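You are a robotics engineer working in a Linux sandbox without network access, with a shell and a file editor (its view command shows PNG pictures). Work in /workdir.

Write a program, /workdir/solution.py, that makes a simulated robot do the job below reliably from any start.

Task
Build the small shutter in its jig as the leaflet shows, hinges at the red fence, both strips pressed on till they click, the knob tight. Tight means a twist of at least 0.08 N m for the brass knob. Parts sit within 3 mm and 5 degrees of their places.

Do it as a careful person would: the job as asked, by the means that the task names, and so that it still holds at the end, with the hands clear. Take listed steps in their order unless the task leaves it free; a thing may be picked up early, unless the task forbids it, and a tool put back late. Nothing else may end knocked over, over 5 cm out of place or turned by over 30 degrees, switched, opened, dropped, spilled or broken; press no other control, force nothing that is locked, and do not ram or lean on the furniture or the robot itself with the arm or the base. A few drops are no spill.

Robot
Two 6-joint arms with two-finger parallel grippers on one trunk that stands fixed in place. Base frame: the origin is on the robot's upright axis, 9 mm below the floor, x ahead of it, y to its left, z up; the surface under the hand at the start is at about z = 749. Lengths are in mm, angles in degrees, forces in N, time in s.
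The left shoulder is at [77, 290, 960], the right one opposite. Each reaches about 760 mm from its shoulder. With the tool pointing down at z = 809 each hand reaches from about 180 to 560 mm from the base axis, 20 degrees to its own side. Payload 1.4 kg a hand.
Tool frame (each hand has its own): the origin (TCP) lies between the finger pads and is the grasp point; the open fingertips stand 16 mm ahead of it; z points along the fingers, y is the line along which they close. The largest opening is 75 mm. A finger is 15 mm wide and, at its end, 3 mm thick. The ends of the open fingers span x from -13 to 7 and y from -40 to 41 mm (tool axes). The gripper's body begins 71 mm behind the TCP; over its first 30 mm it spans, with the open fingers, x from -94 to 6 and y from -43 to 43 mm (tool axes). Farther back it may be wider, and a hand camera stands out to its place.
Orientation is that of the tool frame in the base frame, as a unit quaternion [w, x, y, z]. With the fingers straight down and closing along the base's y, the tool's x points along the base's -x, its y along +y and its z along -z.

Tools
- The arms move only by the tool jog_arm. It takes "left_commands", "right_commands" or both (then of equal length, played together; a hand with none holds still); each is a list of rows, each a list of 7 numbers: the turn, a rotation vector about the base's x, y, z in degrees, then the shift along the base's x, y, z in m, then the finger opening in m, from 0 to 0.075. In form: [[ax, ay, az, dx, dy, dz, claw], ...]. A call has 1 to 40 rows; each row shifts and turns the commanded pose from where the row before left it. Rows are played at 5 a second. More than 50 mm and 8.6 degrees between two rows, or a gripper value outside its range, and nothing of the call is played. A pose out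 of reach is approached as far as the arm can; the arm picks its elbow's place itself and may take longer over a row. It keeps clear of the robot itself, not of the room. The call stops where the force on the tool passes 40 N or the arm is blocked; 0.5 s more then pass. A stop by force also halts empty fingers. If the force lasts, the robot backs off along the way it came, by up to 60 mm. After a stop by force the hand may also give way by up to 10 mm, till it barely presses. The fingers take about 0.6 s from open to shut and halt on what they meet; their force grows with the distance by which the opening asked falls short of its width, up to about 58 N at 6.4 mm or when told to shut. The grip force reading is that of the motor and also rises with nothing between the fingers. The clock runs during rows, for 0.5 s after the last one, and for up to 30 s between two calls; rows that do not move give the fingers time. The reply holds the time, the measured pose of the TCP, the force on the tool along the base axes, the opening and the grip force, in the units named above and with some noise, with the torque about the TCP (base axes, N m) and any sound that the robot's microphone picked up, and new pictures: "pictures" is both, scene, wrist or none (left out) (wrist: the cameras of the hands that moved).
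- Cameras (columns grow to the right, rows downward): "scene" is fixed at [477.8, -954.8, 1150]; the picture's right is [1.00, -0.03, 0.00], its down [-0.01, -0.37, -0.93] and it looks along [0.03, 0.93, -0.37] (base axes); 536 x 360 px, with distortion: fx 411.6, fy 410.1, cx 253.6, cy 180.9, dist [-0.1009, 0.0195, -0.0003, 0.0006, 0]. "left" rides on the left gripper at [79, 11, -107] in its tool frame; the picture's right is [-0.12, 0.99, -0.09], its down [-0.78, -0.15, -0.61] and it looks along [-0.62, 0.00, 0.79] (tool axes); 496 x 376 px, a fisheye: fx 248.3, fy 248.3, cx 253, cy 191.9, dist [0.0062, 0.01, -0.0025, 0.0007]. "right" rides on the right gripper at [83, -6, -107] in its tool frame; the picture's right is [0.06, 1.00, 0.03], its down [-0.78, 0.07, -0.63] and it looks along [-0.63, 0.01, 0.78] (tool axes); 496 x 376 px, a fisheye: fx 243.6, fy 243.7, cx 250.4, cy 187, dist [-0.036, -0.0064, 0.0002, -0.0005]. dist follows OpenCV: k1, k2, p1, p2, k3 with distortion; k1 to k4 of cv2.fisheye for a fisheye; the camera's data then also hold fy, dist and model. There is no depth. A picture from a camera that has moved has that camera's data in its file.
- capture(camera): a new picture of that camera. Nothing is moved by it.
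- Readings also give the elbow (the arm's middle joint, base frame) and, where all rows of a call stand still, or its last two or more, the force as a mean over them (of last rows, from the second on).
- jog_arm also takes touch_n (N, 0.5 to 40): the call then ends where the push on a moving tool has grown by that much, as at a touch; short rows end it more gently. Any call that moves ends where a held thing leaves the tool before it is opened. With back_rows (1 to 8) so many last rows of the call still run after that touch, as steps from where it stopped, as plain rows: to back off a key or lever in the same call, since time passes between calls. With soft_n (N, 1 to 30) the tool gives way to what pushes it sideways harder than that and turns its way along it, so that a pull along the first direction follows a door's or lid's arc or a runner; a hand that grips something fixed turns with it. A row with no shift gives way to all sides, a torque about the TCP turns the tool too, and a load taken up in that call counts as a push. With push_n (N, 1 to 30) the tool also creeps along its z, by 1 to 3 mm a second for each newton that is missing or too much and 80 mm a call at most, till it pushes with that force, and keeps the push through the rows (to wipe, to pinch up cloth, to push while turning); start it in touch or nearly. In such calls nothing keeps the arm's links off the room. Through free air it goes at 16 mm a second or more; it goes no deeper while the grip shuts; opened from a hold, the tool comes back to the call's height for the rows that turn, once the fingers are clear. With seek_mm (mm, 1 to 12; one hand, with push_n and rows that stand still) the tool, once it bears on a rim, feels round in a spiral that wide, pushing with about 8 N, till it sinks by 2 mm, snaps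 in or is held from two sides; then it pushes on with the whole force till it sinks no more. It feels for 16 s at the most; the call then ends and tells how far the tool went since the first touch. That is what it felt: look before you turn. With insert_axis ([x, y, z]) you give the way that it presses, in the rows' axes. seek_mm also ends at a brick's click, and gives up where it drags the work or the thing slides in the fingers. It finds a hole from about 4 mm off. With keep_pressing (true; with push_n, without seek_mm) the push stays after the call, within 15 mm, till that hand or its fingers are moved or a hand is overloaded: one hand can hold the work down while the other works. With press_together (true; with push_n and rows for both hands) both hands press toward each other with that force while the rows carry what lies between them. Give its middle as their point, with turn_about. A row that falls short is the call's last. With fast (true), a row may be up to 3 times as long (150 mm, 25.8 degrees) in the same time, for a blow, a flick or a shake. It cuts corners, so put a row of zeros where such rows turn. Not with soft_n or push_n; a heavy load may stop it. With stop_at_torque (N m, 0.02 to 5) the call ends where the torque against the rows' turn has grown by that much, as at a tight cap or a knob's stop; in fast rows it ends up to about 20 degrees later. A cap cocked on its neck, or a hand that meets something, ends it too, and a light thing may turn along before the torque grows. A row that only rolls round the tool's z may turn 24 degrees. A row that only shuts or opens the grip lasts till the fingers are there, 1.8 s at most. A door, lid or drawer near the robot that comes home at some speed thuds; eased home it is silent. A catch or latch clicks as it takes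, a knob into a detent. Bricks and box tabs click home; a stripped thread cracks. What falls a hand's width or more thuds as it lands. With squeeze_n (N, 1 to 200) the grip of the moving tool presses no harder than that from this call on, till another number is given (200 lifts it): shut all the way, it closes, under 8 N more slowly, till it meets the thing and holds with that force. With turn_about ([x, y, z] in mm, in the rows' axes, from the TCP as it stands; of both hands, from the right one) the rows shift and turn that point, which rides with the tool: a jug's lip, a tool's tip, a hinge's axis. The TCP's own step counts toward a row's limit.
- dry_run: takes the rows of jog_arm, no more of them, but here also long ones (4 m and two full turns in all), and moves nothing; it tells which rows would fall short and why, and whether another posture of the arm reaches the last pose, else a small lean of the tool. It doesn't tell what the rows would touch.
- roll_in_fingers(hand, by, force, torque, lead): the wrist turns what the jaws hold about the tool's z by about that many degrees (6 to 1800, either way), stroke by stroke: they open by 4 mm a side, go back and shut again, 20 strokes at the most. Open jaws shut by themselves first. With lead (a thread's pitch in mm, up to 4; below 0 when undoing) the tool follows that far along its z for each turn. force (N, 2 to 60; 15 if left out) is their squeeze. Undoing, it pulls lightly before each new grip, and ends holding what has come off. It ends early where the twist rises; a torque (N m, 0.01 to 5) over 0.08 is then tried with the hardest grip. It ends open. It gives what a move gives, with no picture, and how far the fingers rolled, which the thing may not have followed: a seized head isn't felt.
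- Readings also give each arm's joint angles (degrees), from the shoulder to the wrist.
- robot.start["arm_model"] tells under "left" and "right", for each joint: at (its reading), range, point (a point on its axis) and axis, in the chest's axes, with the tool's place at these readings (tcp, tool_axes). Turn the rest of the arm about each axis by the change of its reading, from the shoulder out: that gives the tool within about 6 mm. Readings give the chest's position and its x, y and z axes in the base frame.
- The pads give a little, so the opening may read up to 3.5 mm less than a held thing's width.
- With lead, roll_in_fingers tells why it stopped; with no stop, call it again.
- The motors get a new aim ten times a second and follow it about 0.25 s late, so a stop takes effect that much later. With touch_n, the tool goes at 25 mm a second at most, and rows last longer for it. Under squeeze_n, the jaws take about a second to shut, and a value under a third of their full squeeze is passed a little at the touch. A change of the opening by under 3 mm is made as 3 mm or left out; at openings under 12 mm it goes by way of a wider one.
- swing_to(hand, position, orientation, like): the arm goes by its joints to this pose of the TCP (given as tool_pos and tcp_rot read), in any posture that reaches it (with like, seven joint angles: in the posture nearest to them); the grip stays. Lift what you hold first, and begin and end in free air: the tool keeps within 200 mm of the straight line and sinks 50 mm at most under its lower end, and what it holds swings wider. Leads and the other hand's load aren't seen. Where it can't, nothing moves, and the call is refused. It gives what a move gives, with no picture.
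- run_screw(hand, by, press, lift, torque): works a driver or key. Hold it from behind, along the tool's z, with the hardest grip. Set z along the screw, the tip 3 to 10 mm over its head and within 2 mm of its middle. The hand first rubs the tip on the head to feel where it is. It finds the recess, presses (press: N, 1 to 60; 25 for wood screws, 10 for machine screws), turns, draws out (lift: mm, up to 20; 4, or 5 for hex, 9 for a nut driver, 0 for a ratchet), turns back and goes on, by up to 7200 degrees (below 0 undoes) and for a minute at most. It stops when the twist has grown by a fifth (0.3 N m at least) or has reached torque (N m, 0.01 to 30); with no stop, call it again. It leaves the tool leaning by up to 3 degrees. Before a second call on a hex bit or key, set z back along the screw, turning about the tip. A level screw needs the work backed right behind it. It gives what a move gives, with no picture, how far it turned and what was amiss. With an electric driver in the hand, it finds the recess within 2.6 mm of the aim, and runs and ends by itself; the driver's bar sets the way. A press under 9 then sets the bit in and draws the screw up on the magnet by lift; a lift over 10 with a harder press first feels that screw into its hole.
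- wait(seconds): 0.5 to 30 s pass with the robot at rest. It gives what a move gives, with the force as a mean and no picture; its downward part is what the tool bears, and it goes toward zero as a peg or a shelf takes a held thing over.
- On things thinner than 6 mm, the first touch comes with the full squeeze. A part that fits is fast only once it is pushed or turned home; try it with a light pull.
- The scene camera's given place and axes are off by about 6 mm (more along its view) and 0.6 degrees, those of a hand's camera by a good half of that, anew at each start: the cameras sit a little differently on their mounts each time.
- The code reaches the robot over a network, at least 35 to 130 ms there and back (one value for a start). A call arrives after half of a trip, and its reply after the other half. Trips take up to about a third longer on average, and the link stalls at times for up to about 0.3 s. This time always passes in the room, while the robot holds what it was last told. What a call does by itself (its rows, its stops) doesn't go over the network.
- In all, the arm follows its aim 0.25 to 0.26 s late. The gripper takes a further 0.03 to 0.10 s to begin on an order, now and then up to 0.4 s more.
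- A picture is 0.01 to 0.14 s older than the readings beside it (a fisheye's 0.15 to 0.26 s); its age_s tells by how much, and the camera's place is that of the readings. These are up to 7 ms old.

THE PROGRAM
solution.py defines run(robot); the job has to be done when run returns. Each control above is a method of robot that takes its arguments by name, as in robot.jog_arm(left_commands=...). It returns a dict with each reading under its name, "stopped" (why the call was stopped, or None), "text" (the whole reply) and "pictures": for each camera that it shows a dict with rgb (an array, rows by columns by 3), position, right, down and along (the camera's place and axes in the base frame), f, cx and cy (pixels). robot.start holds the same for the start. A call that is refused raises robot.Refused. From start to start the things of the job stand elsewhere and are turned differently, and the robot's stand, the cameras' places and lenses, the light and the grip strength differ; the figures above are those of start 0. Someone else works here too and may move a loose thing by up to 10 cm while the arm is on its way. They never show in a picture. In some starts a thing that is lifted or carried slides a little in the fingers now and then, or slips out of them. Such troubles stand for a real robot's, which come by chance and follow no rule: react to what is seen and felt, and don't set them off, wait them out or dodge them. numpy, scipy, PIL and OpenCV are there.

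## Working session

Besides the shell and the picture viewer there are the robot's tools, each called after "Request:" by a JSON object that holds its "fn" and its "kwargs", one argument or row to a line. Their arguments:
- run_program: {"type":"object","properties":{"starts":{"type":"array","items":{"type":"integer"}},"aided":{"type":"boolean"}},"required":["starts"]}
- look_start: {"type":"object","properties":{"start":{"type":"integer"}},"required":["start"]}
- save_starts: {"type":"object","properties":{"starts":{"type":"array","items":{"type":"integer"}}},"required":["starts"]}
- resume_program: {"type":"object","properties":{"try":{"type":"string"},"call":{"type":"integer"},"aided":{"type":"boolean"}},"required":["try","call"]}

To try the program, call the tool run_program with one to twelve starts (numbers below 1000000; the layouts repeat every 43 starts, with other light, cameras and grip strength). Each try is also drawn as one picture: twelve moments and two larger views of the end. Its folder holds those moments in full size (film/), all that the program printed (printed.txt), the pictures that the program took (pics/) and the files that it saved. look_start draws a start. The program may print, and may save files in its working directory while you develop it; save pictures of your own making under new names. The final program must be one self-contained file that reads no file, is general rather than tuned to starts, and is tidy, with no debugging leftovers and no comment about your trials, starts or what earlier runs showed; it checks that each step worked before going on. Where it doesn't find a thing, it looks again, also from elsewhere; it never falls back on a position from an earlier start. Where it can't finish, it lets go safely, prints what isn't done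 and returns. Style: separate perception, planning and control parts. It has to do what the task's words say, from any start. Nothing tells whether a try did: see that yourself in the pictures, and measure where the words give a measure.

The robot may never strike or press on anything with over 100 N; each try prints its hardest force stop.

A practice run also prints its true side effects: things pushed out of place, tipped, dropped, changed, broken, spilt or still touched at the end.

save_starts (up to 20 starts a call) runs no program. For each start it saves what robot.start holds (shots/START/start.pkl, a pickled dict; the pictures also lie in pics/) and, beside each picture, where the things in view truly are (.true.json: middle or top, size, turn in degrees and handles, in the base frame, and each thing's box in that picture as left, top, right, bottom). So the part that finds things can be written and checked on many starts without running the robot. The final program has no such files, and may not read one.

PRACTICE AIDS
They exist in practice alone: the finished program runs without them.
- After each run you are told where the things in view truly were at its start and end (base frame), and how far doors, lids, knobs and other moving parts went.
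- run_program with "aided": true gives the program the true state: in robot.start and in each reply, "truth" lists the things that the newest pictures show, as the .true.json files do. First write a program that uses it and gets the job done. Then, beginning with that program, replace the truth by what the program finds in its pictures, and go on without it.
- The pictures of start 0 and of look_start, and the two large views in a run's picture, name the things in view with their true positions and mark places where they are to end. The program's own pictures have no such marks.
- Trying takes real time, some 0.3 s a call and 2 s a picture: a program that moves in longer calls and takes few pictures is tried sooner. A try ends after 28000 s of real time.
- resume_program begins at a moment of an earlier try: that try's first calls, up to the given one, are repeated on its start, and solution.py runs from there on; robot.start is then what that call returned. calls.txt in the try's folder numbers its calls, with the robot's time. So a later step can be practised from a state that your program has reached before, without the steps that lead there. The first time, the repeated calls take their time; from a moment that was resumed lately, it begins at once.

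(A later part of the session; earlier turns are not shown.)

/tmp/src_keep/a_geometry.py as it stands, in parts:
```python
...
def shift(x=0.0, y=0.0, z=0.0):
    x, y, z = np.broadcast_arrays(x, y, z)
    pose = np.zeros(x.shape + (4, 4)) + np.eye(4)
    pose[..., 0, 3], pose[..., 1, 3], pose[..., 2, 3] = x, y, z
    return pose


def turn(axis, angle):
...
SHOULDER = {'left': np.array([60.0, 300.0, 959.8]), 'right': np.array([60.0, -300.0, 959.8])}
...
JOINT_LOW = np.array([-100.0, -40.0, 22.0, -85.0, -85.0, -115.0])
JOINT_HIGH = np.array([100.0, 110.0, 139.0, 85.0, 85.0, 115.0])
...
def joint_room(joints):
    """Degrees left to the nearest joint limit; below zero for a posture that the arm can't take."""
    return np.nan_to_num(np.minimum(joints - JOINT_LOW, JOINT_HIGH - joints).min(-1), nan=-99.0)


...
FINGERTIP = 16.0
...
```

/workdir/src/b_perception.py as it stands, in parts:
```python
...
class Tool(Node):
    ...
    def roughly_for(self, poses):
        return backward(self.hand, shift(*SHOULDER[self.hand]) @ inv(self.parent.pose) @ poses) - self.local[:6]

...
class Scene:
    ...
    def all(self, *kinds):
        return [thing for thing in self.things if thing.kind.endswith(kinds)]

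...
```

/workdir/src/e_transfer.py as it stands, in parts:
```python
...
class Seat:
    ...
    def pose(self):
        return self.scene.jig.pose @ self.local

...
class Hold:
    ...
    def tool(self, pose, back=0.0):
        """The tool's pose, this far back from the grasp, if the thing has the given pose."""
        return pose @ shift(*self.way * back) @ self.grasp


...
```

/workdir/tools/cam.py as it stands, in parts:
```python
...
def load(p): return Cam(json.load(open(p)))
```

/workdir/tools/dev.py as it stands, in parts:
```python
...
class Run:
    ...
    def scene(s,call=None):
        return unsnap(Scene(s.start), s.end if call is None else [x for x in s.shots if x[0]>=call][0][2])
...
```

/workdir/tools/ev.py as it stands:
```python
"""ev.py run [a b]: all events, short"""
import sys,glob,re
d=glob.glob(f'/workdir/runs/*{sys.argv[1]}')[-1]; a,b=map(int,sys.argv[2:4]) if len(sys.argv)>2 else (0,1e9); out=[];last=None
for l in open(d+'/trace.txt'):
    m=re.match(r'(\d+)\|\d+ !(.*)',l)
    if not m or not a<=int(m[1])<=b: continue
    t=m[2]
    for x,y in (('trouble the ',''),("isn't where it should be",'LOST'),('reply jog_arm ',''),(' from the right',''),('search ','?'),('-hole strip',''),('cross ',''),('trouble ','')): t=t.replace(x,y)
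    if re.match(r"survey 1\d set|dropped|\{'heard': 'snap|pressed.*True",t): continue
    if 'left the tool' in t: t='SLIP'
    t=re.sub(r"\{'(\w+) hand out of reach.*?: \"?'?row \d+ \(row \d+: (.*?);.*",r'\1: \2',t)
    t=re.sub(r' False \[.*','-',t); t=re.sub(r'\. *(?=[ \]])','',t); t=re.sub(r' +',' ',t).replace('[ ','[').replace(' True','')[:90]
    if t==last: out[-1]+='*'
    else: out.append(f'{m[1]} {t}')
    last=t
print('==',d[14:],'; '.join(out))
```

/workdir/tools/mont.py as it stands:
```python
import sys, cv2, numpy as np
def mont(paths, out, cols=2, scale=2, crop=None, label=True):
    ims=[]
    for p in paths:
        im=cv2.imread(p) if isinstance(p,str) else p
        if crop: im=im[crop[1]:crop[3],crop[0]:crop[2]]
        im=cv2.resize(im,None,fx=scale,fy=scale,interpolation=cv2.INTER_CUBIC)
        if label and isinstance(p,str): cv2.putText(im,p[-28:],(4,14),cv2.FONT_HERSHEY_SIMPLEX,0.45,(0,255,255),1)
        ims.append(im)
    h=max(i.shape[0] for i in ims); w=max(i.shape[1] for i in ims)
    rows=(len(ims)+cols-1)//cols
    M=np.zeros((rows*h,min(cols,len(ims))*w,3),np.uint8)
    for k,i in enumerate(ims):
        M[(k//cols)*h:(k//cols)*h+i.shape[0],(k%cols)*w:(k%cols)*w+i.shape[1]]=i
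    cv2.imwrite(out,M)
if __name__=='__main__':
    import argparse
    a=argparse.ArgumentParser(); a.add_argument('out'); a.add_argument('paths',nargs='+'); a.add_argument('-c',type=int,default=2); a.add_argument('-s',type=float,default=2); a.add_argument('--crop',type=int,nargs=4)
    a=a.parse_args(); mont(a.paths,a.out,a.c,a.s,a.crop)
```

Request:
{"fn": "run_program", "kwargs": {
  "starts": [1038,1039,1041,1042,1045,1051,1052,1053,1054,1055,1072,1073],
  "aided": true
}}

```text
start 1038: the program ran to its end; ended at 1436 s after 671 calls; force stops 0; side effects: none; picture: runs/042_start1038/film.png
truly, at the start (base frame, mm): hinged stile middle [407.0, -202.0, 767.0], turned 0.0 degrees; studded stile middle [406.0, -289.0, 772.0], turned 0.0 degrees; cross rail middle [484.0, 294.0, 756.0], turned 175.0 degrees; cross rail middle [625.0, 240.0, 756.0], turned 165.0 degrees; louver slat middle [322.0, 423.0, 769.0], turned -81.0 degrees; louver slat middle [329.0, 394.0, 769.0], turned -81.0 degrees; louver slat middle [334.0, 364.0, 769.0], turned -81.0 degrees; louver slat middle [338.0, 335.0, 769.0], turned -81.0 degrees; louver slat middle [343.0, 305.0, 769.0], turned -81.0 degrees; louver slat middle [347.0, 275.0, 769.0], turned -81.0 degrees; louver slat middle [352.0, 245.0, 769.0], turned -81.0 degrees; louver slat middle [356.0, 216.0, 769.0], turned -81.0 degrees; two-hole strip middle [479.0, -382.0, 764.0], turned -11.0 degrees; three-hole strip middle [471.0, -442.0, 764.0], turned -12.0 degrees; brass knob middle [542.0, -44.0, 762.0], turned 22.0 degrees; slat rack middle [341.0, 320.0, 757.0], turned -81.0 degrees
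truly, at the end (base frame, mm): hinged stile middle [468.0, -14.0, 776.0], turned -92.0 degrees; studded stile middle [302.0, -8.0, 781.0], turned -92.0 degrees; cross rail middle [388.0, 129.0, 780.0], turned 88.0 degrees; cross rail middle [379.0, -149.0, 780.0], turned 88.0 degrees; louver slat middle [387.0, 88.0, 774.0], turned -92.0 degrees; louver slat middle [383.0, -25.0, 774.0], turned -92.0 degrees; louver slat middle [384.0, 4.0, 774.0], turned -92.0 degrees; louver slat middle [386.0, 60.0, 774.0], turned -92.0 degrees; louver slat middle [385.0, 32.0, 774.0], turned -92.0 degrees; louver slat middle [382.0, -53.0, 774.0], turned -92.0 degrees; louver slat middle [381.0, -81.0, 774.0], turned -92.0 degrees; louver slat middle [380.0, -109.0, 774.0], turned -92.0 degrees; two-hole strip middle [465.0, -14.0, 791.0], turned 88.0 degrees; three-hole strip middle [302.0, -8.0, 791.0], turned 88.0 degrees; brass knob middle [302.0, -8.0, 808.0], turned -155.0 degrees; slat rack middle [340.0, 320.0, 757.0], turned -82.0 degrees
The shutter is built.
calls 671 pics 186 cpu 83

start 1039: the program ran to its end; ended at 1453 s after 651 calls; force stops 0; side effects: none; picture: runs/042_start1039/film.png
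truly, at the start (base frame, mm): hinged stile middle [356.0, -453.0, 757.0], turned 159.0 degrees; studded stile middle [344.0, -352.0, 762.0], turned 170.0 degrees; cross rail middle [423.0, 218.0, 746.0], turned -7.0 degrees; cross rail middle [686.0, 22.0, 746.0], turned 80.0 degrees; louver slat middle [328.0, 319.0, 759.0], turned -98.0 degrees; louver slat middle [323.0, 289.0, 759.0], turned -98.0 degrees; louver slat middle [319.0, 259.0, 759.0], turned -98.0 degrees; louver slat middle [315.0, 229.0, 759.0], turned -98.0 degrees; louver slat middle [310.0, 199.0, 759.0], turned -98.0 degrees; louver slat middle [306.0, 168.0, 759.0], turned -98.0 degrees; louver slat middle [302.0, 138.0, 759.0], turned -98.0 degrees; louver slat middle [297.0, 108.0, 759.0], turned -98.0 degrees; two-hole strip middle [331.0, -604.0, 755.0], turned -7.0 degrees; three-hole strip middle [333.0, -548.0, 755.0], turned 172.0 degrees; brass knob middle [474.0, -174.0, 752.0], turned -60.0 degrees; slat rack middle [312.0, 214.0, 747.0], turned -98.0 degrees
truly, at the end (base frame, mm): hinged stile middle [439.0, -143.0, 766.0], turned -98.0 degrees; studded stile middle [272.0, -119.0, 771.0], turned -98.0 degrees; cross rail middle [374.0, 8.0, 770.0], turned 82.0 degrees; cross rail middle [334.0, -269.0, 770.0], turned 82.0 degrees; louver slat middle [357.0, -116.0, 764.0], turned -98.0 degrees; louver slat middle [361.0, -88.0, 764.0], turned -98.0 degrees; louver slat middle [368.0, -32.0, 764.0], turned -98.0 degrees; louver slat middle [365.0, -60.0, 764.0], turned -98.0 degrees; louver slat middle [353.0, -144.0, 764.0], turned 82.0 degrees; louver slat middle [349.0, -173.0, 764.0], turned 82.0 degrees; louver slat middle [345.0, -201.0, 764.0], turned 82.0 degrees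; louver slat middle [341.0, -229.0, 764.0], turned -98.0 degrees; two-hole strip middle [436.0, -142.0, 781.0], turned 82.0 degrees; three-hole strip middle [272.0, -119.0, 781.0], turned -98.0 degrees; brass knob middle [272.0, -119.0, 798.0], turned 51.0 degrees; strip rest middle [334.0, -577.0, 745.0], turned -96.0 degrees
The shutter is built.
calls 651 pics 183 cpu 88

start 1041: the program ran to its end; ended at 1449 s after 654 calls; force stops 0; side effects: none; picture: runs/042_start1041/film.png
truly, at the start (base frame, mm): hinged stile middle [404.0, -416.0, 758.0], turned 177.0 degrees; studded stile middle [357.0, -349.0, 763.0], turned -178.0 degrees; cross rail middle [503.0, 80.0, 747.0], turned 176.0 degrees; cross rail middle [543.0, 316.0, 747.0], turned 106.0 degrees; louver slat middle [266.0, 314.0, 760.0], turned -78.0 degrees; louver slat middle [272.0, 284.0, 760.0], turned -78.0 degrees; louver slat middle [278.0, 254.0, 760.0], turned -78.0 degrees; louver slat middle [284.0, 225.0, 760.0], turned -78.0 degrees; louver slat middle [290.0, 195.0, 760.0], turned -78.0 degrees; louver slat middle [297.0, 165.0, 760.0], turned -78.0 degrees; louver slat middle [303.0, 136.0, 760.0], turned -78.0 degrees; louver slat middle [309.0, 106.0, 760.0], turned -78.0 degrees; two-hole strip middle [391.0, -509.0, 757.0], turned 0.0 degrees; three-hole strip middle [401.0, -570.0, 757.0], turned 3.0 degrees; brass knob middle [583.0, -311.0, 753.0], turned 29.0 degrees; slat rack middle [287.0, 210.0, 748.0], turned -78.0 degrees
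truly, at the end (base frame, mm): hinged stile middle [456.0, -101.0, 768.0], turned -89.0 degrees; studded stile middle [289.0, -104.0, 772.0], turned -89.0 degrees; cross rail middle [374.0, -241.0, 771.0], turned 91.0 degrees; cross rail middle [368.0, 37.0, 771.0], turned 91.0 degrees; louver slat middle [369.0, -3.0, 765.0], turned -89.0 degrees; louver slat middle [370.0, -31.0, 765.0], turned -89.0 degrees; louver slat middle [369.0, -60.0, 765.0], turned -89.0 degrees; louver slat middle [371.0, -88.0, 765.0], turned -89.0 degrees; louver slat middle [370.0, -116.0, 765.0], turned 91.0 degrees; louver slat middle [371.0, -145.0, 765.0], turned -89.0 degrees; louver slat middle [372.0, -173.0, 765.0], turned -89.0 degrees; louver slat middle [373.0, -201.0, 765.0], turned -89.0 degrees; two-hole strip middle [453.0, -101.0, 782.0], turned 91.0 degrees; three-hole strip middle [289.0, -104.0, 782.0], turned 91.0 degrees; brass knob middle [289.0, -104.0, 799.0], turned -129.0 degrees; strip rest middle [394.0, -538.0, 747.0], turned -86.0 degrees
The shutter is built.
calls 654 pics 204 cpu 119

start 1042: the program ran to its end; ended at 1662 s after 736 calls; force stops 0; side effects: none; picture: runs/042_start1042/film.png
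truly, at the start (base frame, mm): hinged stile middle [388.0, -274.0, 766.0], turned -8.0 degrees; studded stile middle [437.0, -384.0, 771.0], turned -4.0 degrees; cross rail middle [593.0, 209.0, 756.0], turned -22.0 degrees; cross rail middle [669.0, 217.0, 756.0], turned 154.0 degrees; louver slat middle [456.0, 347.0, 768.0], turned -92.0 degrees; louver slat middle [455.0, 317.0, 768.0], turned -92.0 degrees; louver slat middle [454.0, 286.0, 768.0], turned -92.0 degrees; louver slat middle [453.0, 256.0, 768.0], turned -92.0 degrees; louver slat middle [451.0, 225.0, 768.0], turned -92.0 degrees; louver slat middle [450.0, 195.0, 768.0], turned -92.0 degrees; louver slat middle [449.0, 164.0, 768.0], turned -92.0 degrees; louver slat middle [448.0, 133.0, 768.0], turned -92.0 degrees; two-hole strip middle [286.0, -520.0, 766.0], turned -3.0 degrees; three-hole strip middle [298.0, -462.0, 766.0], turned -8.0 degrees; brass knob middle [560.0, -60.0, 762.0], turned 106.0 degrees; slat rack middle [452.0, 240.0, 757.0], turned -92.0 degrees
truly, at the end (base frame, mm): hinged stile middle [495.0, -103.0, 776.0], turned -105.0 degrees; studded stile middle [332.0, -59.0, 781.0], turned -105.0 degrees; cross rail middle [448.0, 56.0, 780.0], turned -105.0 degrees; cross rail middle [376.0, -217.0, 780.0], turned -105.0 degrees; louver slat middle [408.0, -94.0, 774.0], turned -105.0 degrees; louver slat middle [417.0, -67.0, 774.0], turned -105.0 degrees; louver slat middle [424.0, -39.0, 774.0], turned -105.0 degrees; louver slat middle [431.0, -11.0, 774.0], turned -105.0 degrees; louver slat middle [438.0, 16.0, 774.0], turned -105.0 degrees; louver slat middle [401.0, -122.0, 774.0], turned -105.0 degrees; louver slat middle [394.0, -149.0, 774.0], turned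 -105.0 degrees; louver slat middle [387.0, -177.0, 774.0], turned -105.0 degrees; two-hole strip middle [492.0, -102.0, 791.0], turned 75.0 degrees; three-hole strip middle [332.0, -59.0, 791.0], turned 75.0 degrees; brass knob middle [332.0, -59.0, 808.0], turned -173.0 degrees; strip rest middle [294.0, -492.0, 755.0], turned -98.0 degrees
The shutter is built.
calls 736 pics 204 cpu 125

start 1045: the program ran to its end; ended at 1557 s after 700 calls; force stops 0; side effects: none; picture: runs/042_start1045/film.png
truly, at the start (base frame, mm): hinged stile middle [551.0, -40.0, 766.0], turned 15.0 degrees; studded stile middle [616.0, -142.0, 771.0], turned 12.0 degrees; cross rail middle [502.0, 461.0, 756.0], turned -152.0 degrees; cross rail middle [613.0, 526.0, 756.0], turned -9.0 degrees; louver slat middle [308.0, 596.0, 768.0], turned -71.0 degrees; louver slat middle [312.0, 565.0, 768.0], turned -71.0 degrees; louver slat middle [322.0, 537.0, 768.0], turned -71.0 degrees; louver slat middle [332.0, 508.0, 768.0], turned -71.0 degrees; louver slat middle [342.0, 480.0, 768.0], turned -71.0 degrees; louver slat middle [357.0, 454.0, 768.0], turned -71.0 degrees; louver slat middle [362.0, 423.0, 768.0], turned -71.0 degrees; louver slat middle [372.0, 394.0, 768.0], turned -71.0 degrees; two-hole strip middle [729.0, -273.0, 765.0], turned -180.0 degrees; three-hole strip middle [719.0, -208.0, 765.0], turned -176.0 degrees; brass knob middle [663.0, 41.0, 761.0], turned -22.0 degrees; slat rack middle [337.0, 494.0, 756.0], turned -71.0 degrees
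truly, at the end (base frame, mm): hinged stile middle [588.0, 175.0, 776.0], turned -77.0 degrees; studded stile middle [426.0, 137.0, 781.0], turned -77.0 degrees; cross rail middle [474.0, 291.0, 779.0], turned 103.0 degrees; cross rail middle [537.0, 19.0, 779.0], turned -77.0 degrees; louver slat middle [528.0, 59.0, 773.0], turned -77.0 degrees; louver slat middle [521.0, 87.0, 773.0], turned -77.0 degrees; louver slat middle [515.0, 114.0, 773.0], turned -77.0 degrees; louver slat middle [483.0, 252.0, 773.0], turned -77.0 degrees; louver slat middle [490.0, 224.0, 773.0], turned -77.0 degrees; louver slat middle [509.0, 142.0, 773.0], turned -77.0 degrees; louver slat middle [502.0, 169.0, 773.0], turned -77.0 degrees; louver slat middle [496.0, 197.0, 773.0], turned -77.0 degrees; two-hole strip middle [585.0, 174.0, 791.0], turned 103.0 degrees; three-hole strip middle [426.0, 137.0, 791.0], turned -77.0 degrees; brass knob middle [426.0, 137.0, 808.0], turned -161.0 degrees; slat rack middle [336.0, 495.0, 756.0], turned -72.0 degrees
The shutter is built.
calls 700 pics 203 cpu 78

start 1051: the program ran to its end; ended at 1669 s after 747 calls; force stops 0; side effects: none; picture: runs/042_start1051/film.png
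truly, at the start (base frame, mm): hinged stile middle [391.0, -316.0, 755.0], turned -8.0 degrees; studded stile middle [361.0, -406.0, 760.0], turned -11.0 degrees; cross rail middle [559.0, 139.0, 744.0], turned -26.0 degrees; cross rail middle [618.0, 114.0, 744.0], turned -32.0 degrees; louver slat middle [478.0, 351.0, 757.0], turned -121.0 degrees; louver slat middle [474.0, 318.0, 757.0], turned -121.0 degrees; louver slat middle [459.0, 292.0, 757.0], turned -121.0 degrees; louver slat middle [444.0, 266.0, 757.0], turned -121.0 degrees; louver slat middle [428.0, 240.0, 757.0], turned -121.0 degrees; louver slat middle [413.0, 214.0, 757.0], turned -121.0 degrees; louver slat middle [397.0, 188.0, 757.0], turned -121.0 degrees; louver slat middle [382.0, 162.0, 757.0], turned -121.0 degrees; two-hole strip middle [316.0, -534.0, 752.0], turned 169.0 degrees; three-hole strip middle [332.0, -469.0, 752.0], turned -13.0 degrees; brass knob middle [529.0, -97.0, 750.0], turned -38.0 degrees; slat rack middle [436.0, 253.0, 745.0], turned -121.0 degrees
truly, at the end (base frame, mm): hinged stile middle [472.0, -129.0, 764.0], turned -105.0 degrees; studded stile middle [310.0, -86.0, 769.0], turned -105.0 degrees; cross rail middle [425.0, 28.0, 768.0], turned 75.0 degrees; cross rail middle [354.0, -242.0, 768.0], turned -105.0 degrees; louver slat middle [364.0, -203.0, 762.0], turned -105.0 degrees; louver slat middle [372.0, -175.0, 762.0], turned -105.0 degrees; louver slat middle [379.0, -148.0, 762.0], turned -105.0 degrees; louver slat middle [387.0, -121.0, 762.0], turned -105.0 degrees; louver slat middle [394.0, -93.0, 762.0], turned -105.0 degrees; louver slat middle [400.0, -66.0, 762.0], turned -105.0 degrees; louver slat middle [408.0, -38.0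, 762.0], turned -105.0 degrees; louver slat middle [415.0, -11.0, 762.0], turned -105.0 degrees; two-hole strip middle [469.0, -128.0, 779.0], turned -105.0 degrees; three-hole strip middle [310.0, -86.0, 779.0], turned 75.0 degrees; brass knob middle [310.0, -86.0, 796.0], turned 25.0 degrees; strip rest middle [320.0, -503.0, 743.0], turned -105.0 degrees
The shutter is built.
calls 747 pics 220 cpu 107

start 1052: the program ran to its end; ended at 1423 s after 647 calls; force stops 0; side effects: none; picture: runs/042_start1052/film.png
truly, at the start (base frame, mm): hinged stile middle [410.0, -247.0, 748.0], turned 4.0 degrees; studded stile middle [442.0, -177.0, 753.0], turned -1.0 degrees; cross rail middle [480.0, 379.0, 738.0], turned -14.0 degrees; cross rail middle [642.0, 446.0, 738.0], turned 42.0 degrees; louver slat middle [317.0, 532.0, 750.0], turned -83.0 degrees; louver slat middle [320.0, 502.0, 750.0], turned -83.0 degrees; louver slat middle [324.0, 472.0, 750.0], turned -83.0 degrees; louver slat middle [328.0, 442.0, 750.0], turned -83.0 degrees; louver slat middle [326.0, 411.0, 750.0], turned -82.0 degrees; louver slat middle [336.0, 382.0, 750.0], turned -83.0 degrees; louver slat middle [339.0, 353.0, 750.0], turned -83.0 degrees; louver slat middle [343.0, 323.0, 750.0], turned -83.0 degrees; two-hole strip middle [512.0, -345.0, 747.0], turned -6.0 degrees; three-hole strip middle [516.0, -404.0, 747.0], turned 173.0 degrees; brass knob middle [532.0, -68.0, 743.0], turned 150.0 degrees; slat rack middle [330.0, 427.0, 738.0], turned -83.0 degrees
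truly, at the end (base frame, mm): hinged stile middle [478.0, 67.0, 758.0], turned -87.0 degrees; studded stile middle [313.0, 58.0, 763.0], turned -87.0 degrees; cross rail middle [387.0, 201.0, 761.0], turned -87.0 degrees; cross rail middle [402.0, -76.0, 761.0], turned 93.0 degrees; louver slat middle [399.0, -36.0, 755.0], turned -87.0 degrees; louver slat middle [398.0, -8.0, 755.0], turned -87.0 degrees; louver slat middle [388.0, 161.0, 755.0], turned -87.0 degrees; louver slat middle [391.0, 105.0, 755.0], turned -87.0 degrees; louver slat middle [390.0, 133.0, 755.0], turned -87.0 degrees; louver slat middle [393.0, 77.0, 755.0], turned -87.0 degrees; louver slat middle [394.0, 49.0, 755.0], turned -87.0 degrees; louver slat middle [396.0, 21.0, 755.0], turned -87.0 degrees; two-hole strip middle [475.0, 67.0, 772.0], turned 93.0 degrees; three-hole strip middle [313.0, 58.0, 772.0], turned -87.0 degrees; brass knob middle [313.0, 58.0, 789.0], turned 93.0 degrees; slat rack middle [329.0, 429.0, 738.0], turned -83.0 degrees
truly, parts that move: left front window handle turns from 0 (shut) to 90 (open) degrees: 0 at the start, 0 to 0 on the way, 0 at the end
The shutter is built.
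calls 647 pics 188 cpu 91

start 1053: the program ran to its end; ended at 1945 s after 817 calls; force stops 0; side effects: none; picture: runs/042_start1053/film.png
truly, at the start (base frame, mm): hinged stile middle [668.0, -156.0, 761.0], turned -158.0 degrees; studded stile middle [549.0, -109.0, 766.0], turned 21.0 degrees; cross rail middle [508.0, 376.0, 751.0], turned 9.0 degrees; cross rail middle [655.0, 468.0, 751.0], turned 50.0 degrees; louver slat middle [328.0, 545.0, 763.0], turned -73.0 degrees; louver slat middle [337.0, 517.0, 763.0], turned -73.0 degrees; louver slat middle [345.0, 489.0, 763.0], turned -73.0 degrees; louver slat middle [346.0, 457.0, 763.0], turned -73.0 degrees; louver slat middle [362.0, 432.0, 763.0], turned -73.0 degrees; louver slat middle [371.0, 404.0, 763.0], turned -73.0 degrees; louver slat middle [379.0, 375.0, 763.0], turned -73.0 degrees; louver slat middle [388.0, 347.0, 763.0], turned -73.0 degrees; two-hole strip middle [585.0, -302.0, 759.0], turned 21.0 degrees; three-hole strip middle [604.0, -363.0, 759.0], turned -166.0 degrees; brass knob middle [685.0, 138.0, 756.0], turned -144.0 degrees; slat rack middle [358.0, 446.0, 751.0], turned -73.0 degrees
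truly, at the end (base frame, mm): hinged stile middle [603.0, 121.0, 770.0], turned -78.0 degrees; studded stile middle [443.0, 86.0, 775.0], turned -78.0 degrees; cross rail middle [492.0, 237.0, 774.0], turned -78.0 degrees; cross rail middle [551.0, -30.0, 774.0], turned 102.0 degrees; louver slat middle [543.0, 9.0, 768.0], turned -78.0 degrees; louver slat middle [537.0, 36.0, 768.0], turned -78.0 degrees; louver slat middle [519.0, 117.0, 768.0], turned -78.0 degrees; louver slat middle [501.0, 199.0, 768.0], turned -78.0 degrees; louver slat middle [531.0, 63.0, 768.0], turned -78.0 degrees; louver slat middle [513.0, 145.0, 768.0], turned -78.0 degrees; louver slat middle [507.0, 172.0, 768.0], turned -78.0 degrees; louver slat middle [525.0, 90.0, 768.0], turned -78.0 degrees; two-hole strip middle [600.0, 121.0, 785.0], turned -77.0 degrees; three-hole strip middle [443.0, 86.0, 785.0], turned -78.0 degrees; brass knob middle [443.0, 86.0, 801.0], turned 26.0 degrees; slat rack middle [358.0, 446.0, 751.0], turned -74.0 degrees
The shutter is built.
calls 817 pics 241 cpu 155

start 1054: the program ran to its end; ended at 487 s after 195 calls; force stops 0; side effects: none; picture: runs/042_start1054/film.png
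truly, at the start (base frame, mm): hinged stile middle [554.0, -238.0, 751.0], turned 7.0 degrees; studded stile middle [499.0, -162.0, 756.0], turned 19.0 degrees; cross rail middle [367.0, 602.0, 741.0], turned -109.0 degrees; cross rail middle [760.0, 442.0, 741.0], turned -82.0 degrees; louver slat middle [406.0, 481.0, 753.0], turned -71.0 degrees; louver slat middle [415.0, 453.0, 753.0], turned -71.0 degrees; louver slat middle [425.0, 426.0, 753.0], turned -71.0 degrees; louver slat middle [434.0, 398.0, 753.0], turned -71.0 degrees; louver slat middle [437.0, 368.0, 753.0], turned -72.0 degrees; louver slat middle [453.0, 343.0, 753.0], turned -71.0 degrees; louver slat middle [466.0, 317.0, 753.0], turned -72.0 degrees; louver slat middle [471.0, 288.0, 753.0], turned -71.0 degrees; two-hole strip middle [549.0, -332.0, 751.0], turned -165.0 degrees; three-hole strip middle [557.0, -395.0, 751.0], turned -168.0 degrees; brass knob middle [621.0, 3.0, 747.0], turned -44.0 degrees; slat rack middle [439.0, 384.0, 742.0], turned -71.0 degrees
truly, at the end (base frame, mm): hinged stile middle [551.0, 56.0, 761.0], turned -87.0 degrees; studded stile middle [391.0, 49.0, 765.0], turned -87.0 degrees; cross rail middle [463.0, 187.0, 764.0], turned -88.0 degrees; cross rail middle [843.0, 423.0, 741.0], turned -81.0 degrees; louver slat middle [406.0, 481.0, 753.0], turned -71.0 degrees; louver slat middle [415.0, 453.0, 753.0], turned -71.0 degrees; louver slat middle [425.0, 426.0, 753.0], turned -71.0 degrees; louver slat middle [434.0, 398.0, 753.0], turned -71.0 degrees; louver slat middle [437.0, 368.0, 753.0], turned -72.0 degrees; louver slat middle [453.0, 343.0, 753.0], turned -71.0 degrees; louver slat middle [466.0, 317.0, 753.0], turned -72.0 degrees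; louver slat middle [471.0, 288.0, 753.0], turned -71.0 degrees; two-hole strip middle [549.0, -332.0, 751.0], turned -165.0 degrees; three-hole strip middle [557.0, -395.0, 751.0], turned -168.0 degrees; brass knob middle [318.0, 126.0, 747.0], turned 40.0 degrees; slat rack middle [439.0, 384.0, 742.0], turned -71.0 degrees
Giving up: too many tries at one step.
Not done: right cross rail, slat 1 from the right, slat 2 from the right, slat 3 from the right, slat 4 from the right, slat 5 from the right, slat 6 from the right, slat 7 from the right, slat 8 from the right, two-hole strip, three-hole strip, knob.
calls 195 pics 66 cpu 157

start 1055: the program ran to its end; ended at 1768 s after 773 calls; force stops 0; side effects: none; picture: runs/042_start1055/film.png
truly, at the start (base frame, mm): hinged stile middle [520.0, -471.0, 758.0], turned 8.0 degrees; studded stile middle [532.0, -389.0, 762.0], turned -6.0 degrees; cross rail middle [568.0, 185.0, 748.0], turned -10.0 degrees; cross rail middle [652.0, 256.0, 748.0], turned -173.0 degrees; louver slat middle [403.0, 249.0, 760.0], turned -76.0 degrees; louver slat middle [410.0, 220.0, 760.0], turned -76.0 degrees; louver slat middle [418.0, 192.0, 760.0], turned -76.0 degrees; louver slat middle [425.0, 163.0, 760.0], turned -76.0 degrees; louver slat middle [432.0, 134.0, 760.0], turned -76.0 degrees; louver slat middle [439.0, 106.0, 760.0], turned -76.0 degrees; louver slat middle [446.0, 77.0, 760.0], turned -76.0 degrees; louver slat middle [454.0, 49.0, 760.0], turned -76.0 degrees; two-hole strip middle [497.0, -637.0, 756.0], turned 170.0 degrees; three-hole strip middle [508.0, -579.0, 756.0], turned -10.0 degrees; brass knob middle [596.0, -290.0, 753.0], turned -14.0 degrees; slat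 rack middle [428.0, 149.0, 748.0], turned -76.0 degrees
truly, at the end (base frame, mm): hinged stile middle [561.0, -164.0, 767.0], turned -93.0 degrees; studded stile middle [399.0, -156.0, 772.0], turned -93.0 degrees; cross rail middle [485.0, -24.0, 770.0], turned 87.0 degrees; cross rail middle [472.0, -295.0, 770.0], turned -93.0 degrees; louver slat middle [482.0, -63.0, 765.0], turned -93.0 degrees; louver slat middle [481.0, -91.0, 765.0], turned -93.0 degrees; louver slat middle [480.0, -118.0, 765.0], turned -93.0 degrees; louver slat middle [479.0, -146.0, 765.0], turned -93.0 degrees; louver slat middle [478.0, -173.0, 765.0], turned -93.0 degrees; louver slat middle [476.0, -201.0, 765.0], turned -93.0 degrees; louver slat middle [475.0, -229.0, 765.0], turned -93.0 degrees; louver slat middle [474.0, -256.0, 765.0], turned -93.0 degrees; two-hole strip middle [558.0, -164.0, 782.0], turned -93.0 degrees; three-hole strip middle [399.0, -156.0, 782.0], turned 87.0 degrees; brass knob middle [399.0, -156.0, 798.0], turned -170.0 degrees; strip rest middle [502.0, -609.0, 746.0], turned -100.0 degrees
The shutter is built.
calls 773 pics 230 cpu 172

start 1072: the program ran to its end; ended at 1947 s after 893 calls; force stops 0; side effects: none; picture: runs/042_start1072/film.png
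truly, at the start (base frame, mm): hinged stile middle [635.0, -231.0, 763.0], turned 4.0 degrees; studded stile middle [597.0, -336.0, 768.0], turned -6.0 degrees; cross rail middle [621.0, 325.0, 753.0], turned 174.0 degrees; cross rail middle [691.0, 259.0, 753.0], turned 3.0 degrees; louver slat middle [492.0, 394.0, 765.0], turned -88.0 degrees; louver slat middle [493.0, 364.0, 765.0], turned -88.0 degrees; louver slat middle [494.0, 334.0, 765.0], turned -88.0 degrees; louver slat middle [495.0, 304.0, 765.0], turned -88.0 degrees; louver slat middle [496.0, 274.0, 765.0], turned -88.0 degrees; louver slat middle [496.0, 243.0, 765.0], turned -88.0 degrees; louver slat middle [497.0, 213.0, 765.0], turned -88.0 degrees; louver slat middle [498.0, 183.0, 765.0], turned -88.0 degrees; two-hole strip middle [535.0, -420.0, 762.0], turned -176.0 degrees; three-hole strip middle [526.0, -486.0, 762.0], turned -176.0 degrees; brass knob middle [698.0, -88.0, 758.0], turned 159.0 degrees; strip rest middle [529.0, -450.0, 752.0], turned -93.0 degrees
truly, at the end (base frame, mm): hinged stile middle [612.0, -51.0, 773.0], turned -91.0 degrees; studded stile middle [446.0, -48.0, 778.0], turned -91.0 degrees; cross rail middle [529.0, 89.0, 776.0], turned 89.0 degrees; cross rail middle [525.0, -188.0, 776.0], turned -91.0 degrees; louver slat middle [526.0, -119.0, 770.0], turned -91.0 degrees; louver slat middle [527.0, -63.0, 770.0], turned -91.0 degrees; louver slat middle [528.0, 50.0, 770.0], turned -91.0 degrees; louver slat middle [528.0, 21.0, 770.0], turned -91.0 degrees; louver slat middle [527.0, -7.0, 770.0], turned -91.0 degrees; louver slat middle [527.0, -35.0, 770.0], turned -91.0 degrees; louver slat middle [526.0, -91.0, 770.0], turned -91.0 degrees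; louver slat middle [525.0, -148.0, 770.0], turned -91.0 degrees; two-hole strip middle [609.0, -51.0, 787.0], turned -91.0 degrees; three-hole strip middle [446.0, -48.0, 787.0], turned -91.0 degrees; brass knob middle [446.0, -48.0, 804.0], turned 7.0 degrees; strip rest middle [529.0, -450.0, 752.0], turned -93.0 degrees
The shutter is built.
calls 893 pics 268 cpu 120

start 1073: the program ran to its end; ended at 1611 s after 732 calls; force stops 0; side effects: none; picture: runs/042_start1073/film.png
truly, at the start (base frame, mm): hinged stile middle [421.0, -274.0, 766.0], turned 3.0 degrees; studded stile middle [440.0, -372.0, 771.0], turned 6.0 degrees; cross rail middle [681.0, 305.0, 756.0], turned -109.0 degrees; cross rail middle [618.0, 136.0, 756.0], turned -11.0 degrees; louver slat middle [433.0, 395.0, 768.0], turned -86.0 degrees; louver slat middle [435.0, 365.0, 768.0], turned -86.0 degrees; louver slat middle [437.0, 335.0, 768.0], turned -86.0 degrees; louver slat middle [448.0, 306.0, 768.0], turned -86.0 degrees; louver slat middle [442.0, 275.0, 768.0], turned -86.0 degrees; louver slat middle [444.0, 246.0, 768.0], turned -86.0 degrees; louver slat middle [446.0, 216.0, 768.0], turned -86.0 degrees; louver slat middle [449.0, 186.0, 768.0], turned -86.0 degrees; two-hole strip middle [454.0, -478.0, 765.0], turned -166.0 degrees; three-hole strip middle [458.0, -542.0, 765.0], turned -167.0 degrees; brass knob middle [639.0, -300.0, 761.0], turned 115.0 degrees; slat rack middle [441.0, 290.0, 756.0], turned -86.0 degrees
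truly, at the end (base frame, mm): hinged stile middle [519.0, -86.0, 775.0], turned -98.0 degrees; studded stile middle [356.0, -61.0, 780.0], turned -99.0 degrees; cross rail middle [456.0, 63.0, 779.0], turned -99.0 degrees; cross rail middle [415.0, -209.0, 779.0], turned 82.0 degrees; louver slat middle [430.0, -115.0, 773.0], turned -98.0 degrees; louver slat middle [442.0, -32.0, 773.0], turned -98.0 degrees; louver slat middle [450.0, 24.0, 773.0], turned -98.0 degrees; louver slat middle [438.0, -59.0, 773.0], turned -98.0 degrees; louver slat middle [446.0, -4.0, 773.0], turned -98.0 degrees; louver slat middle [434.0, -87.0, 773.0], turned -98.0 degrees; louver slat middle [425.0, -142.0, 773.0], turned -98.0 degrees; louver slat middle [421.0, -170.0, 773.0], turned -98.0 degrees; two-hole strip middle [516.0, -85.0, 790.0], turned -98.0 degrees; three-hole strip middle [356.0, -61.0, 790.0], turned -99.0 degrees; brass knob middle [356.0, -61.0, 807.0], turned 0.0 degrees; strip rest middle [455.0, -507.0, 755.0], turned -88.0 degrees
The shutter is built.
calls 732 pics 204 cpu 84
```

```bash
cd /workdir; for s in 1038 1039 1041 1042 1045 1051 1052 1053 1054 1055 1072 1073; do python3 tools/ev.py 042_start$s | cut -c1-900; done; python3 - <<'EOF'
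import json,glob
for s in (22,7,41):
  seen={}
  for f in glob.glob(f'/workdir/shots/{s}/pics/*.true.json'):
    d=json.load(open(f))
    for t in (d if isinstance(d,list) else d.get('things',d)):
        if 'rail' in t['name'] or 'stile' in t['name'] or 'knob' in t['name']: seen[(t['name'],tuple(t['centre']))]=t.get('turn',t.get('yaw'))
  print(s,seen)
EOF
```

```text
== 042_start1038 662 tightened left 31 11 0.03 32 0.19
== 042_start1039 437 three didn't go in; 642 tightened right 26 13 0.05 32 0.19
== 042_start1041 38 SLIP; 38 right arm was stopped on its way; 47 ?hinged stile 4 [386 -407 755] [-0 -0 1]; 53 ?hinged stile 7 [386 -407 756] [0 -0 1]; 61 SLIP; 61 gap 0.00 31.15; 61 hinged stile LOST; 70 ?hinged stile 4 [384 -407 756] [-0 -0 1]; 76 ?hinged stile 7 [384 -407 756] [-0 0 1]; 645 tightened right 30 8 0.04 32 0.21
== 042_start1042 175 dragged [-68.42 33.61 -0] [-71.45 31.61 -2.57] [1.6, -0.8, 1.8]; 184 ?rail 4 [608 239 756] [0.01 0 1]; 190 ?rail 7 [608 239 757] [0 0 1]; 209 rail LOST; 218 ?rail 4 [298 102 756] [-0 -0 1]; 224 ?rail 7 [299 103 756] [-0 -0 1]; 727 tightened left 31 11 0.03 32 0.20
== 042_start1045 28 survey 16 {'knob'}; 40 survey 22 set(); 691 tightened left 32 9 0.03 32 0.19
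== 042_start1051 145 gap 0.00 31.84; 145 rail LOST; 155 ?rail 4 [607 225 746] [0 0 1]; 161 ?rail 7 [608 225 746] [0 0 1]; 315 slat 3 didn't go in; 738 tightened left 32 8 0.06 32 0.22
== 042_start1052 369 sits slat 7 [78 70 9 7] [0.1 0.1 -0.1 0.1 0.1 -0]; 398 sits slat 8 [77 67 10 7] [-0 0.1 -0 -0 0.1 -0]; 638 tightened left 32 8 0.05 32 0.16
== 042_start1053 68 studded stile didn't go in; 179 rail LOST; 187 ?rail 4 [746 491 750] [0 0 1]; 193 ?rail 7 [746 491 750] [-0 0 1]; 202 dragged [-62.94 -118.03 -0] [-60.93 -117.48 6.22] [0.8, 0.9, 2.2]; 211 ?rail 4 [709 411 750] [-0 -0 1]; 217 ?rail 7-; 223 ?rail 10 [709 411 751] [0 0 1]; 229 ?rail 13-; 245 ?rail 21 [709 410 750] [0 0.01 -1]; 251 ?rail 24 [710 410 750] [-0 0.01 1]; 478 slat LOST; 486 ?slat 4 [342 467 763] [0 0.02 1]; 492 ?slat 7 [341 467 762] [0 0.05 1]; 808 tightened left 31 11 0.04 32 0.15
== 042_start1054 175 rail LOST; 183 ?rail 4 [848 417 743] [0 0 1]; 189 ?rail 7 [848 416 743] [0 -0 1]; 189 rail is out of reach*******************************************************
== 042_start1055 141 dragged [-134.26 -8.3 -0] [-137.7 -7.67 -2.72] [3.1, -0.5, 1.3]; 150 ?rail 4 [530 235 748] [-0 -0 1]; 156 ?rail 7 [530 235 747] [0 -0 1]; 351 slat LOST; 359 ?slat 4 [419 235 773] [0 0.67 -0.74]; 365 ?slat 7-; 371 ?slat 10 [434 175 759] [-0 0.03 1]; 377 ?slat 13 [421 240 776] [-0.02 0.69 -0.72]; 380 slat LOST; 388 ?slat 4 [434 175 757] [-0 0.11 0.99]; 394 ?slat 7 [434 175 758] [-0.01 0.11 0.99]; 764 tightened right 32 9 0.04 32 0.23
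== 042_start1072 210 dragged [-66.72 11.65 -0] [-72.97 9.4 -6.44] [4.9, -0.1, 0.1]; 219 ?rail 4 [620 281 754] [-0 -0 1]; 225 ?rail 7 [620 280 754] [0 -0 1]; 367 slat 2 didn't go in*; 431 slat 3 didn't go in; 485 slat 4 didn't go in; 696 two didn't go in; 884 tightened right 32 8 0.03 32 0.21
== 042_start1073 233 slat 1 didn't go in; 710 SLIP; 723 tightened left 31 11 0.04 32 0.16
22 {('hinged stile', (554.0, -238.0, 751.0)): 7.0, ('studded stile', (499.0, -162.0, 756.0)): 19.0, ('cross rail', (367.0, 602.0, 741.0)): -109.0, ('cross rail', (760.0, 442.0, 741.0)): -82.0, ('brass knob', (621.0, 3.0, 747.0)): -44.0}
7 {('hinged stile', (356.0, -453.0, 757.0)): 159.0, ('studded stile', (344.0, -352.0, 762.0)): 170.0, ('cross rail', (423.0, 218.0, 746.0)): -7.0, ('cross rail', (686.0, 22.0, 746.0)): 80.0, ('brass knob', (474.0, -174.0, 752.0)): -60.0}
41 {('hinged stile', (421.0, -274.0, 766.0)): 3.0, ('studded stile', (440.0, -372.0, 771.0)): 6.0, ('cross rail', (681.0, 305.0, 756.0)): -109.0, ('cross rail', (618.0, 136.0, 756.0)): -11.0, ('brass knob', (639.0, -300.0, 761.0)): 115.0}
```

```bash
cd /workdir; cat tools/rch.py; cat > /tmp/r.py <<'EOF'
exec(open('/workdir/tools/dev.py').read())
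R=Run('042_start1054'); sc=R.scene(); tool=sc.tools['left']; floor=sc.table.pose[2,3]
rng=np.random.default_rng(0); n=400000
r,heading,tilt,roll=rng.uniform((600,-25,30,-118),(790,25,80,118),(n,4)).T
T=shift(SHOULDER['left'][0]+r,SHOULDER['left'][1],floor+8)@turn('z',heading)@turn('y',180-tilt)@turn('z',roll)@shift(z=-FINGERTIP)
J=tool.roughly_for(T); palm=(T[:,2,:3]@np.vstack(tool.palm.corners).T).min(1)+T[:,2,3]-floor
inc=np.degrees(np.arcsin(T[:,2,1]))
for j3 in (28,20,14):
  ok=(joint_room(J)>3)&(J[:,2]>j3)&(palm>8)
  print('J3>',j3)
  for a in range(-70,70,10):
    m=ok&(inc>=a)&(inc<a+10)
    if m.any(): k=np.flatnonzero(m)[r[m].argmax()]; print(a,r[k].round(),'h t r',heading[k].round(),tilt[k].round(),roll[k].round(),J[k].round())
print(JOINT_LOW,JOINT_HIGH,SHOULDER, floor)
for t in sc.all('rail'): print(t.pose.round(2))
EOF
python3 /tmp/r.py; sed -n 60,135p src/a_geometry.py
```

```text
exec(open('/workdir/tools/dev.py').read())
for s in sys.argv[1:]:
    if not os.path.exists(f'data/scene_{s}.pkl'): continue
    sc=layout(int(s)); S=sum(leaflet_steps(sc),[]); out=[]
    for seat in (S[0],S[-3]):
        th=sc.all(seat.kind)[0]; g=Grasps(th); ok=(g.way[:,2]>.9)&np.isfinite(g.cost); row=[]
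        for lean in (0,7.5,9,14,20):
            best=-99
            for h in HANDS:
                J=np.array([sc.tools[h].roughly_for(p@g.pose[ok]) for p in [seat.pose@w for w in seat.way_in(lean)]+[seat.pose@seat.way_in(lean)[-1]@shift(z=22)]])
                r=np.minimum(J-JOINT_LOW,JOINT_HIGH-J)[...,[0,1,3,4,5]].min(-1).min(0); e=np.where(r>3.5,J[...,2].min(0),0); e=np.nan_to_num(e)
                if e.max()>best: best=e.max(); k=e.argmax(); txt='%s t%d a%.2f'%(h[0],g.tilt[ok][k],g.along[ok][k])
            row.append('%g:%.0f'%(lean,best))
        out.append(seat.kind[:3]+' '+' '.join(row)+' '+txt)
    if float(out[0].split()[3][2:])<float(os.environ.get('M',60)): print(s,sc.jig.pose[:3,3].round(),round(yaw(sc.jig.pose)),' | '.join(out),[sc.tools[h].local[3].round(1) for h in HANDS])
J3> 28
-60 741.0 h t r 22.0 57.0 -87.0 [ -2.  91.  30.   7. -21. -97.]
-50 736.0 h t r 8.0 57.0 -66.0 [  2.  91.  29.   6.  -7. -67.]
-40 726.0 h t r 8.0 56.0 -49.0 [  1.  88.  32.   7.  -7. -50.]
-30 709.0 h t r 13.0 51.0 -37.0 [ -0.  86.  30.  16. -11. -43.]
-20 704.0 h t r 7.0 51.0 -23.0 [  0.  86.  29.  16.  -7. -24.]
-10 699.0 h t r 1.0 50.0 -5.0 [ 0. 85. 30. 17. -2. -2.]
0 700.0 h t r -1.0 50.0 9.0 [-1. 86. 29. 18. -1. 12.]
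10 706.0 h t r -10.0 51.0 20.0 [ 0. 87. 29. 16.  7. 29.]
20 716.0 h t r -6.0 55.0 36.0 [-1. 86. 34.  8.  3. 42.]
30 730.0 h t r -13.0 57.0 48.0 [-0. 89. 31.  6.  9. 58.]
40 738.0 h t r -13.0 58.0 63.0 [-1. 90. 30.  4.  9. 72.]
50 744.0 h t r -9.0 58.0 85.0 [-2. 93. 28.  4.  5. 91.]
J3> 20
-60 747.0 h t r 9.0 57.0 -91.0 [  2.  94.  25.   6.  -7. -91.]
-50 738.0 h t r 18.0 58.0 -60.0 [ -1.  92.  25.   9. -17. -67.]
-40 726.0 h t r 8.0 56.0 -49.0 [  1.  88.  32.   7.  -7. -50.]
-30 712.0 h t r 2.0 52.0 -34.0 [  2.  88.  28.  15.  -2. -31.]
-20 704.0 h t r 7.0 51.0 -23.0 [  0.  86.  29.  16.  -7. -24.]
-10 699.0 h t r 3.0 50.0 -8.0 [-0. 86. 28. 18. -3. -6.]
0 701.0 h t r -8.0 50.0 13.0 [ 1. 87. 26. 19.  5. 21.]
10 709.0 h t r -9.0 52.0 24.0 [ 0. 88. 26. 17.  6. 32.]
20 719.0 h t r -5.0 54.0 34.0 [-1. 89. 28. 12.  2. 40.]
30 730.0 h t r -10.0 57.0 47.0 [-1. 90. 27.  9.  6. 55.]
40 739.0 h t r -13.0 58.0 62.0 [-1. 92. 26.  7.  9. 71.]
50 746.0 h t r -18.0 58.0 87.0 [  1.  93.  27.   6.  15. 100.]
J3> 14
-60 747.0 h t r 9.0 57.0 -91.0 [  2.  94.  25.   6.  -7. -91.]
-50 738.0 h t r 18.0 58.0 -60.0 [ -1.  92.  25.   9. -17. -67.]
-40 726.0 h t r 8.0 56.0 -49.0 [  1.  88.  32.   7.  -7. -50.]
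-30 712.0 h t r 2.0 52.0 -34.0 [  2.  88.  28.  15.  -2. -31.]
-20 704.0 h t r 7.0 51.0 -23.0 [  0.  86.  29.  16.  -7. -24.]
-10 699.0 h t r 3.0 50.0 -8.0 [-0. 86. 28. 18. -3. -6.]
0 701.0 h t r -8.0 50.0 13.0 [ 1. 87. 26. 19.  5. 21.]
10 709.0 h t r -9.0 52.0 24.0 [ 0. 88. 26. 17.  6. 32.]
20 719.0 h t r -5.0 54.0 34.0 [-1. 89. 28. 12.  2. 40.]
30 730.0 h t r -10.0 57.0 47.0 [-1. 90. 27.  9.  6. 55.]
40 739.0 h t r -13.0 58.0 62.0 [-1. 92. 26.  7.  9. 71.]
50 746.0 h t r -18.0 58.0 87.0 [  1.  93.  27.   6.  15. 100.]
[-100.  -40.   22.  -85.  -85. -115.] [100. 110. 139.  85.  85. 115.] {'left': array([ 60. , 300. , 959.8]), 'right': array([  60. , -300. ,  959.8])} 735.1829016840042
[[  0.99  -0.14  -0.   847.8 ]
 [  0.14   0.99   0.   415.72]
 [  0.    -0.     1.   742.5 ]
 [  0.     0.     0.     1.  ]]
[[  1.    -0.04   0.   467.39]
 [  0.04   1.     0.   182.38]
 [ -0.    -0.     1.   765.85]
 [  0.     0.     0.     1.  ]]
    return pose


def to_twist(pose):
    return np.r_[pose[:3, 3], Rotation.from_matrix(pose[:3, :3]).as_rotvec(degrees=True)]


def adjoint(pose):
    """Carries a twist from a frame into that frame's parent."""
    matrix = np.zeros((6, 6))
    matrix[:3, :3] = matrix[3:, 3:] = pose[:3, :3]
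    matrix[:3, 3:] = np.radians(np.cross(pose[:3, 3], pose[:3, :3].T).T)
    return matrix


SHOULDER = {'left': np.array([60.0, 300.0, 959.8]), 'right': np.array([60.0, -300.0, 959.8])}
SHOULDER_OUT, UPPER_ARM, FOREARM, ELBOW_OUT, WRIST = 20.0, 264.0, 245.0, 60.0, 73.7
TOOL = np.array([44.0, 0.0, 166.4])
JOINT_AXES = 'zyyyxz'
LINKS = [shift(SHOULDER_OUT), shift(z=UPPER_ARM), shift(-ELBOW_OUT, 0, FOREARM), shift(z=WRIST), shift(), shift(*TOOL)]
JOINT_LOW = np.array([-100.0, -40.0, 22.0, -85.0, -85.0, -115.0])
JOINT_HIGH = np.array([100.0, 110.0, 139.0, 85.0, 85.0, 115.0])


def joint_frames(hand, joints):
    """The frames of the six joints and, last, of the tool."""
    frames = [shift(*SHOULDER[hand])]
    for k, axis in enumerate(JOINT_AXES):
        frames.append(frames[-1] @ turn(axis, joints[..., k]) @ LINKS[k])
    return frames


def forward(hand, joints):
    return joint_frames(hand, np.asarray(joints, float))[-1]


def backward(hand, tool):
    """Joint angles for one or many tool poses; NaN where the arm is too short."""
    wrist = tool[..., :3, 3] - tool[..., :3, :3] @ TOOL - SHOULDER[hand]
    swing = np.arctan2(wrist[..., 1], wrist[..., 0])
    axes = turn('z', -np.degrees(swing)) @ tool
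    pitch = np.arctan2(axes[..., 0, 2], axes[..., 2, 2]) % (2 * np.pi)
    out = norm(wrist[..., :2]) - SHOULDER_OUT - WRIST * np.sin(pitch)
    up = wrist[..., 2] - WRIST * np.cos(pitch)
    lower = np.hypot(FOREARM, ELBOW_OUT)
    cosine = (out ** 2 + up ** 2 - UPPER_ARM ** 2 - lower ** 2) / (2 * UPPER_ARM * lower)
    bend = np.arccos(np.where(np.abs(cosine) <= 1, cosine, np.nan))
    lift = np.arctan2(out, up) - np.arctan2(lower * np.sin(bend), UPPER_ARM + lower * cosine)
    elbow = bend + np.arctan2(ELBOW_OUT, FOREARM)
    side = np.arcsin(np.clip(-axes[..., 1, 2], -1, 1))
    roll = np.arctan2(axes[..., 1, 0], axes[..., 1, 1])
    return np.degrees(np.stack([swing, lift, elbow, pitch - lift - elbow, side, roll], -1))


def joint_room(joints):
    """Degrees left to the nearest joint limit; below zero for a posture that the arm can't take."""
    return np.nan_to_num(np.minimum(joints - JOINT_LOW, JOINT_HIGH - joints).min(-1), nan=-99.0)


def body_room(tool):
    """How far tool poses are from where the robot stops the hand or its camera before its own stand."""
    rooms = []
    for point, corner in (([-TOOL[0], 0, 0, 1], [245, 300, 890]), ([85, 0, -110, 1], [195, 450, 872])):
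        rooms.append((np.abs((tool @ point)[..., :3]) - corner).max(-1))
    return np.minimum(*rooms)


def joint_twists(frames):
    """The twist in the base frame that one degree of each joint makes."""
    return np.array([adjoint(frame)[:, 3 + 'xyz'.index(axis)] for frame, axis in zip(frames, JOINT_AXES)]).T


def weight_torques(frames):
    """Roughly the torque in N m that the arm's own weight puts on each joint."""
    at = np.array([frame[:3, 3] for frame in frames])
    centres = np.vstack([(at[1:4] + at[2:5]) / 2, apply(frames[6], [[-44, 0, -136], [-30, 0, -90]])])
```

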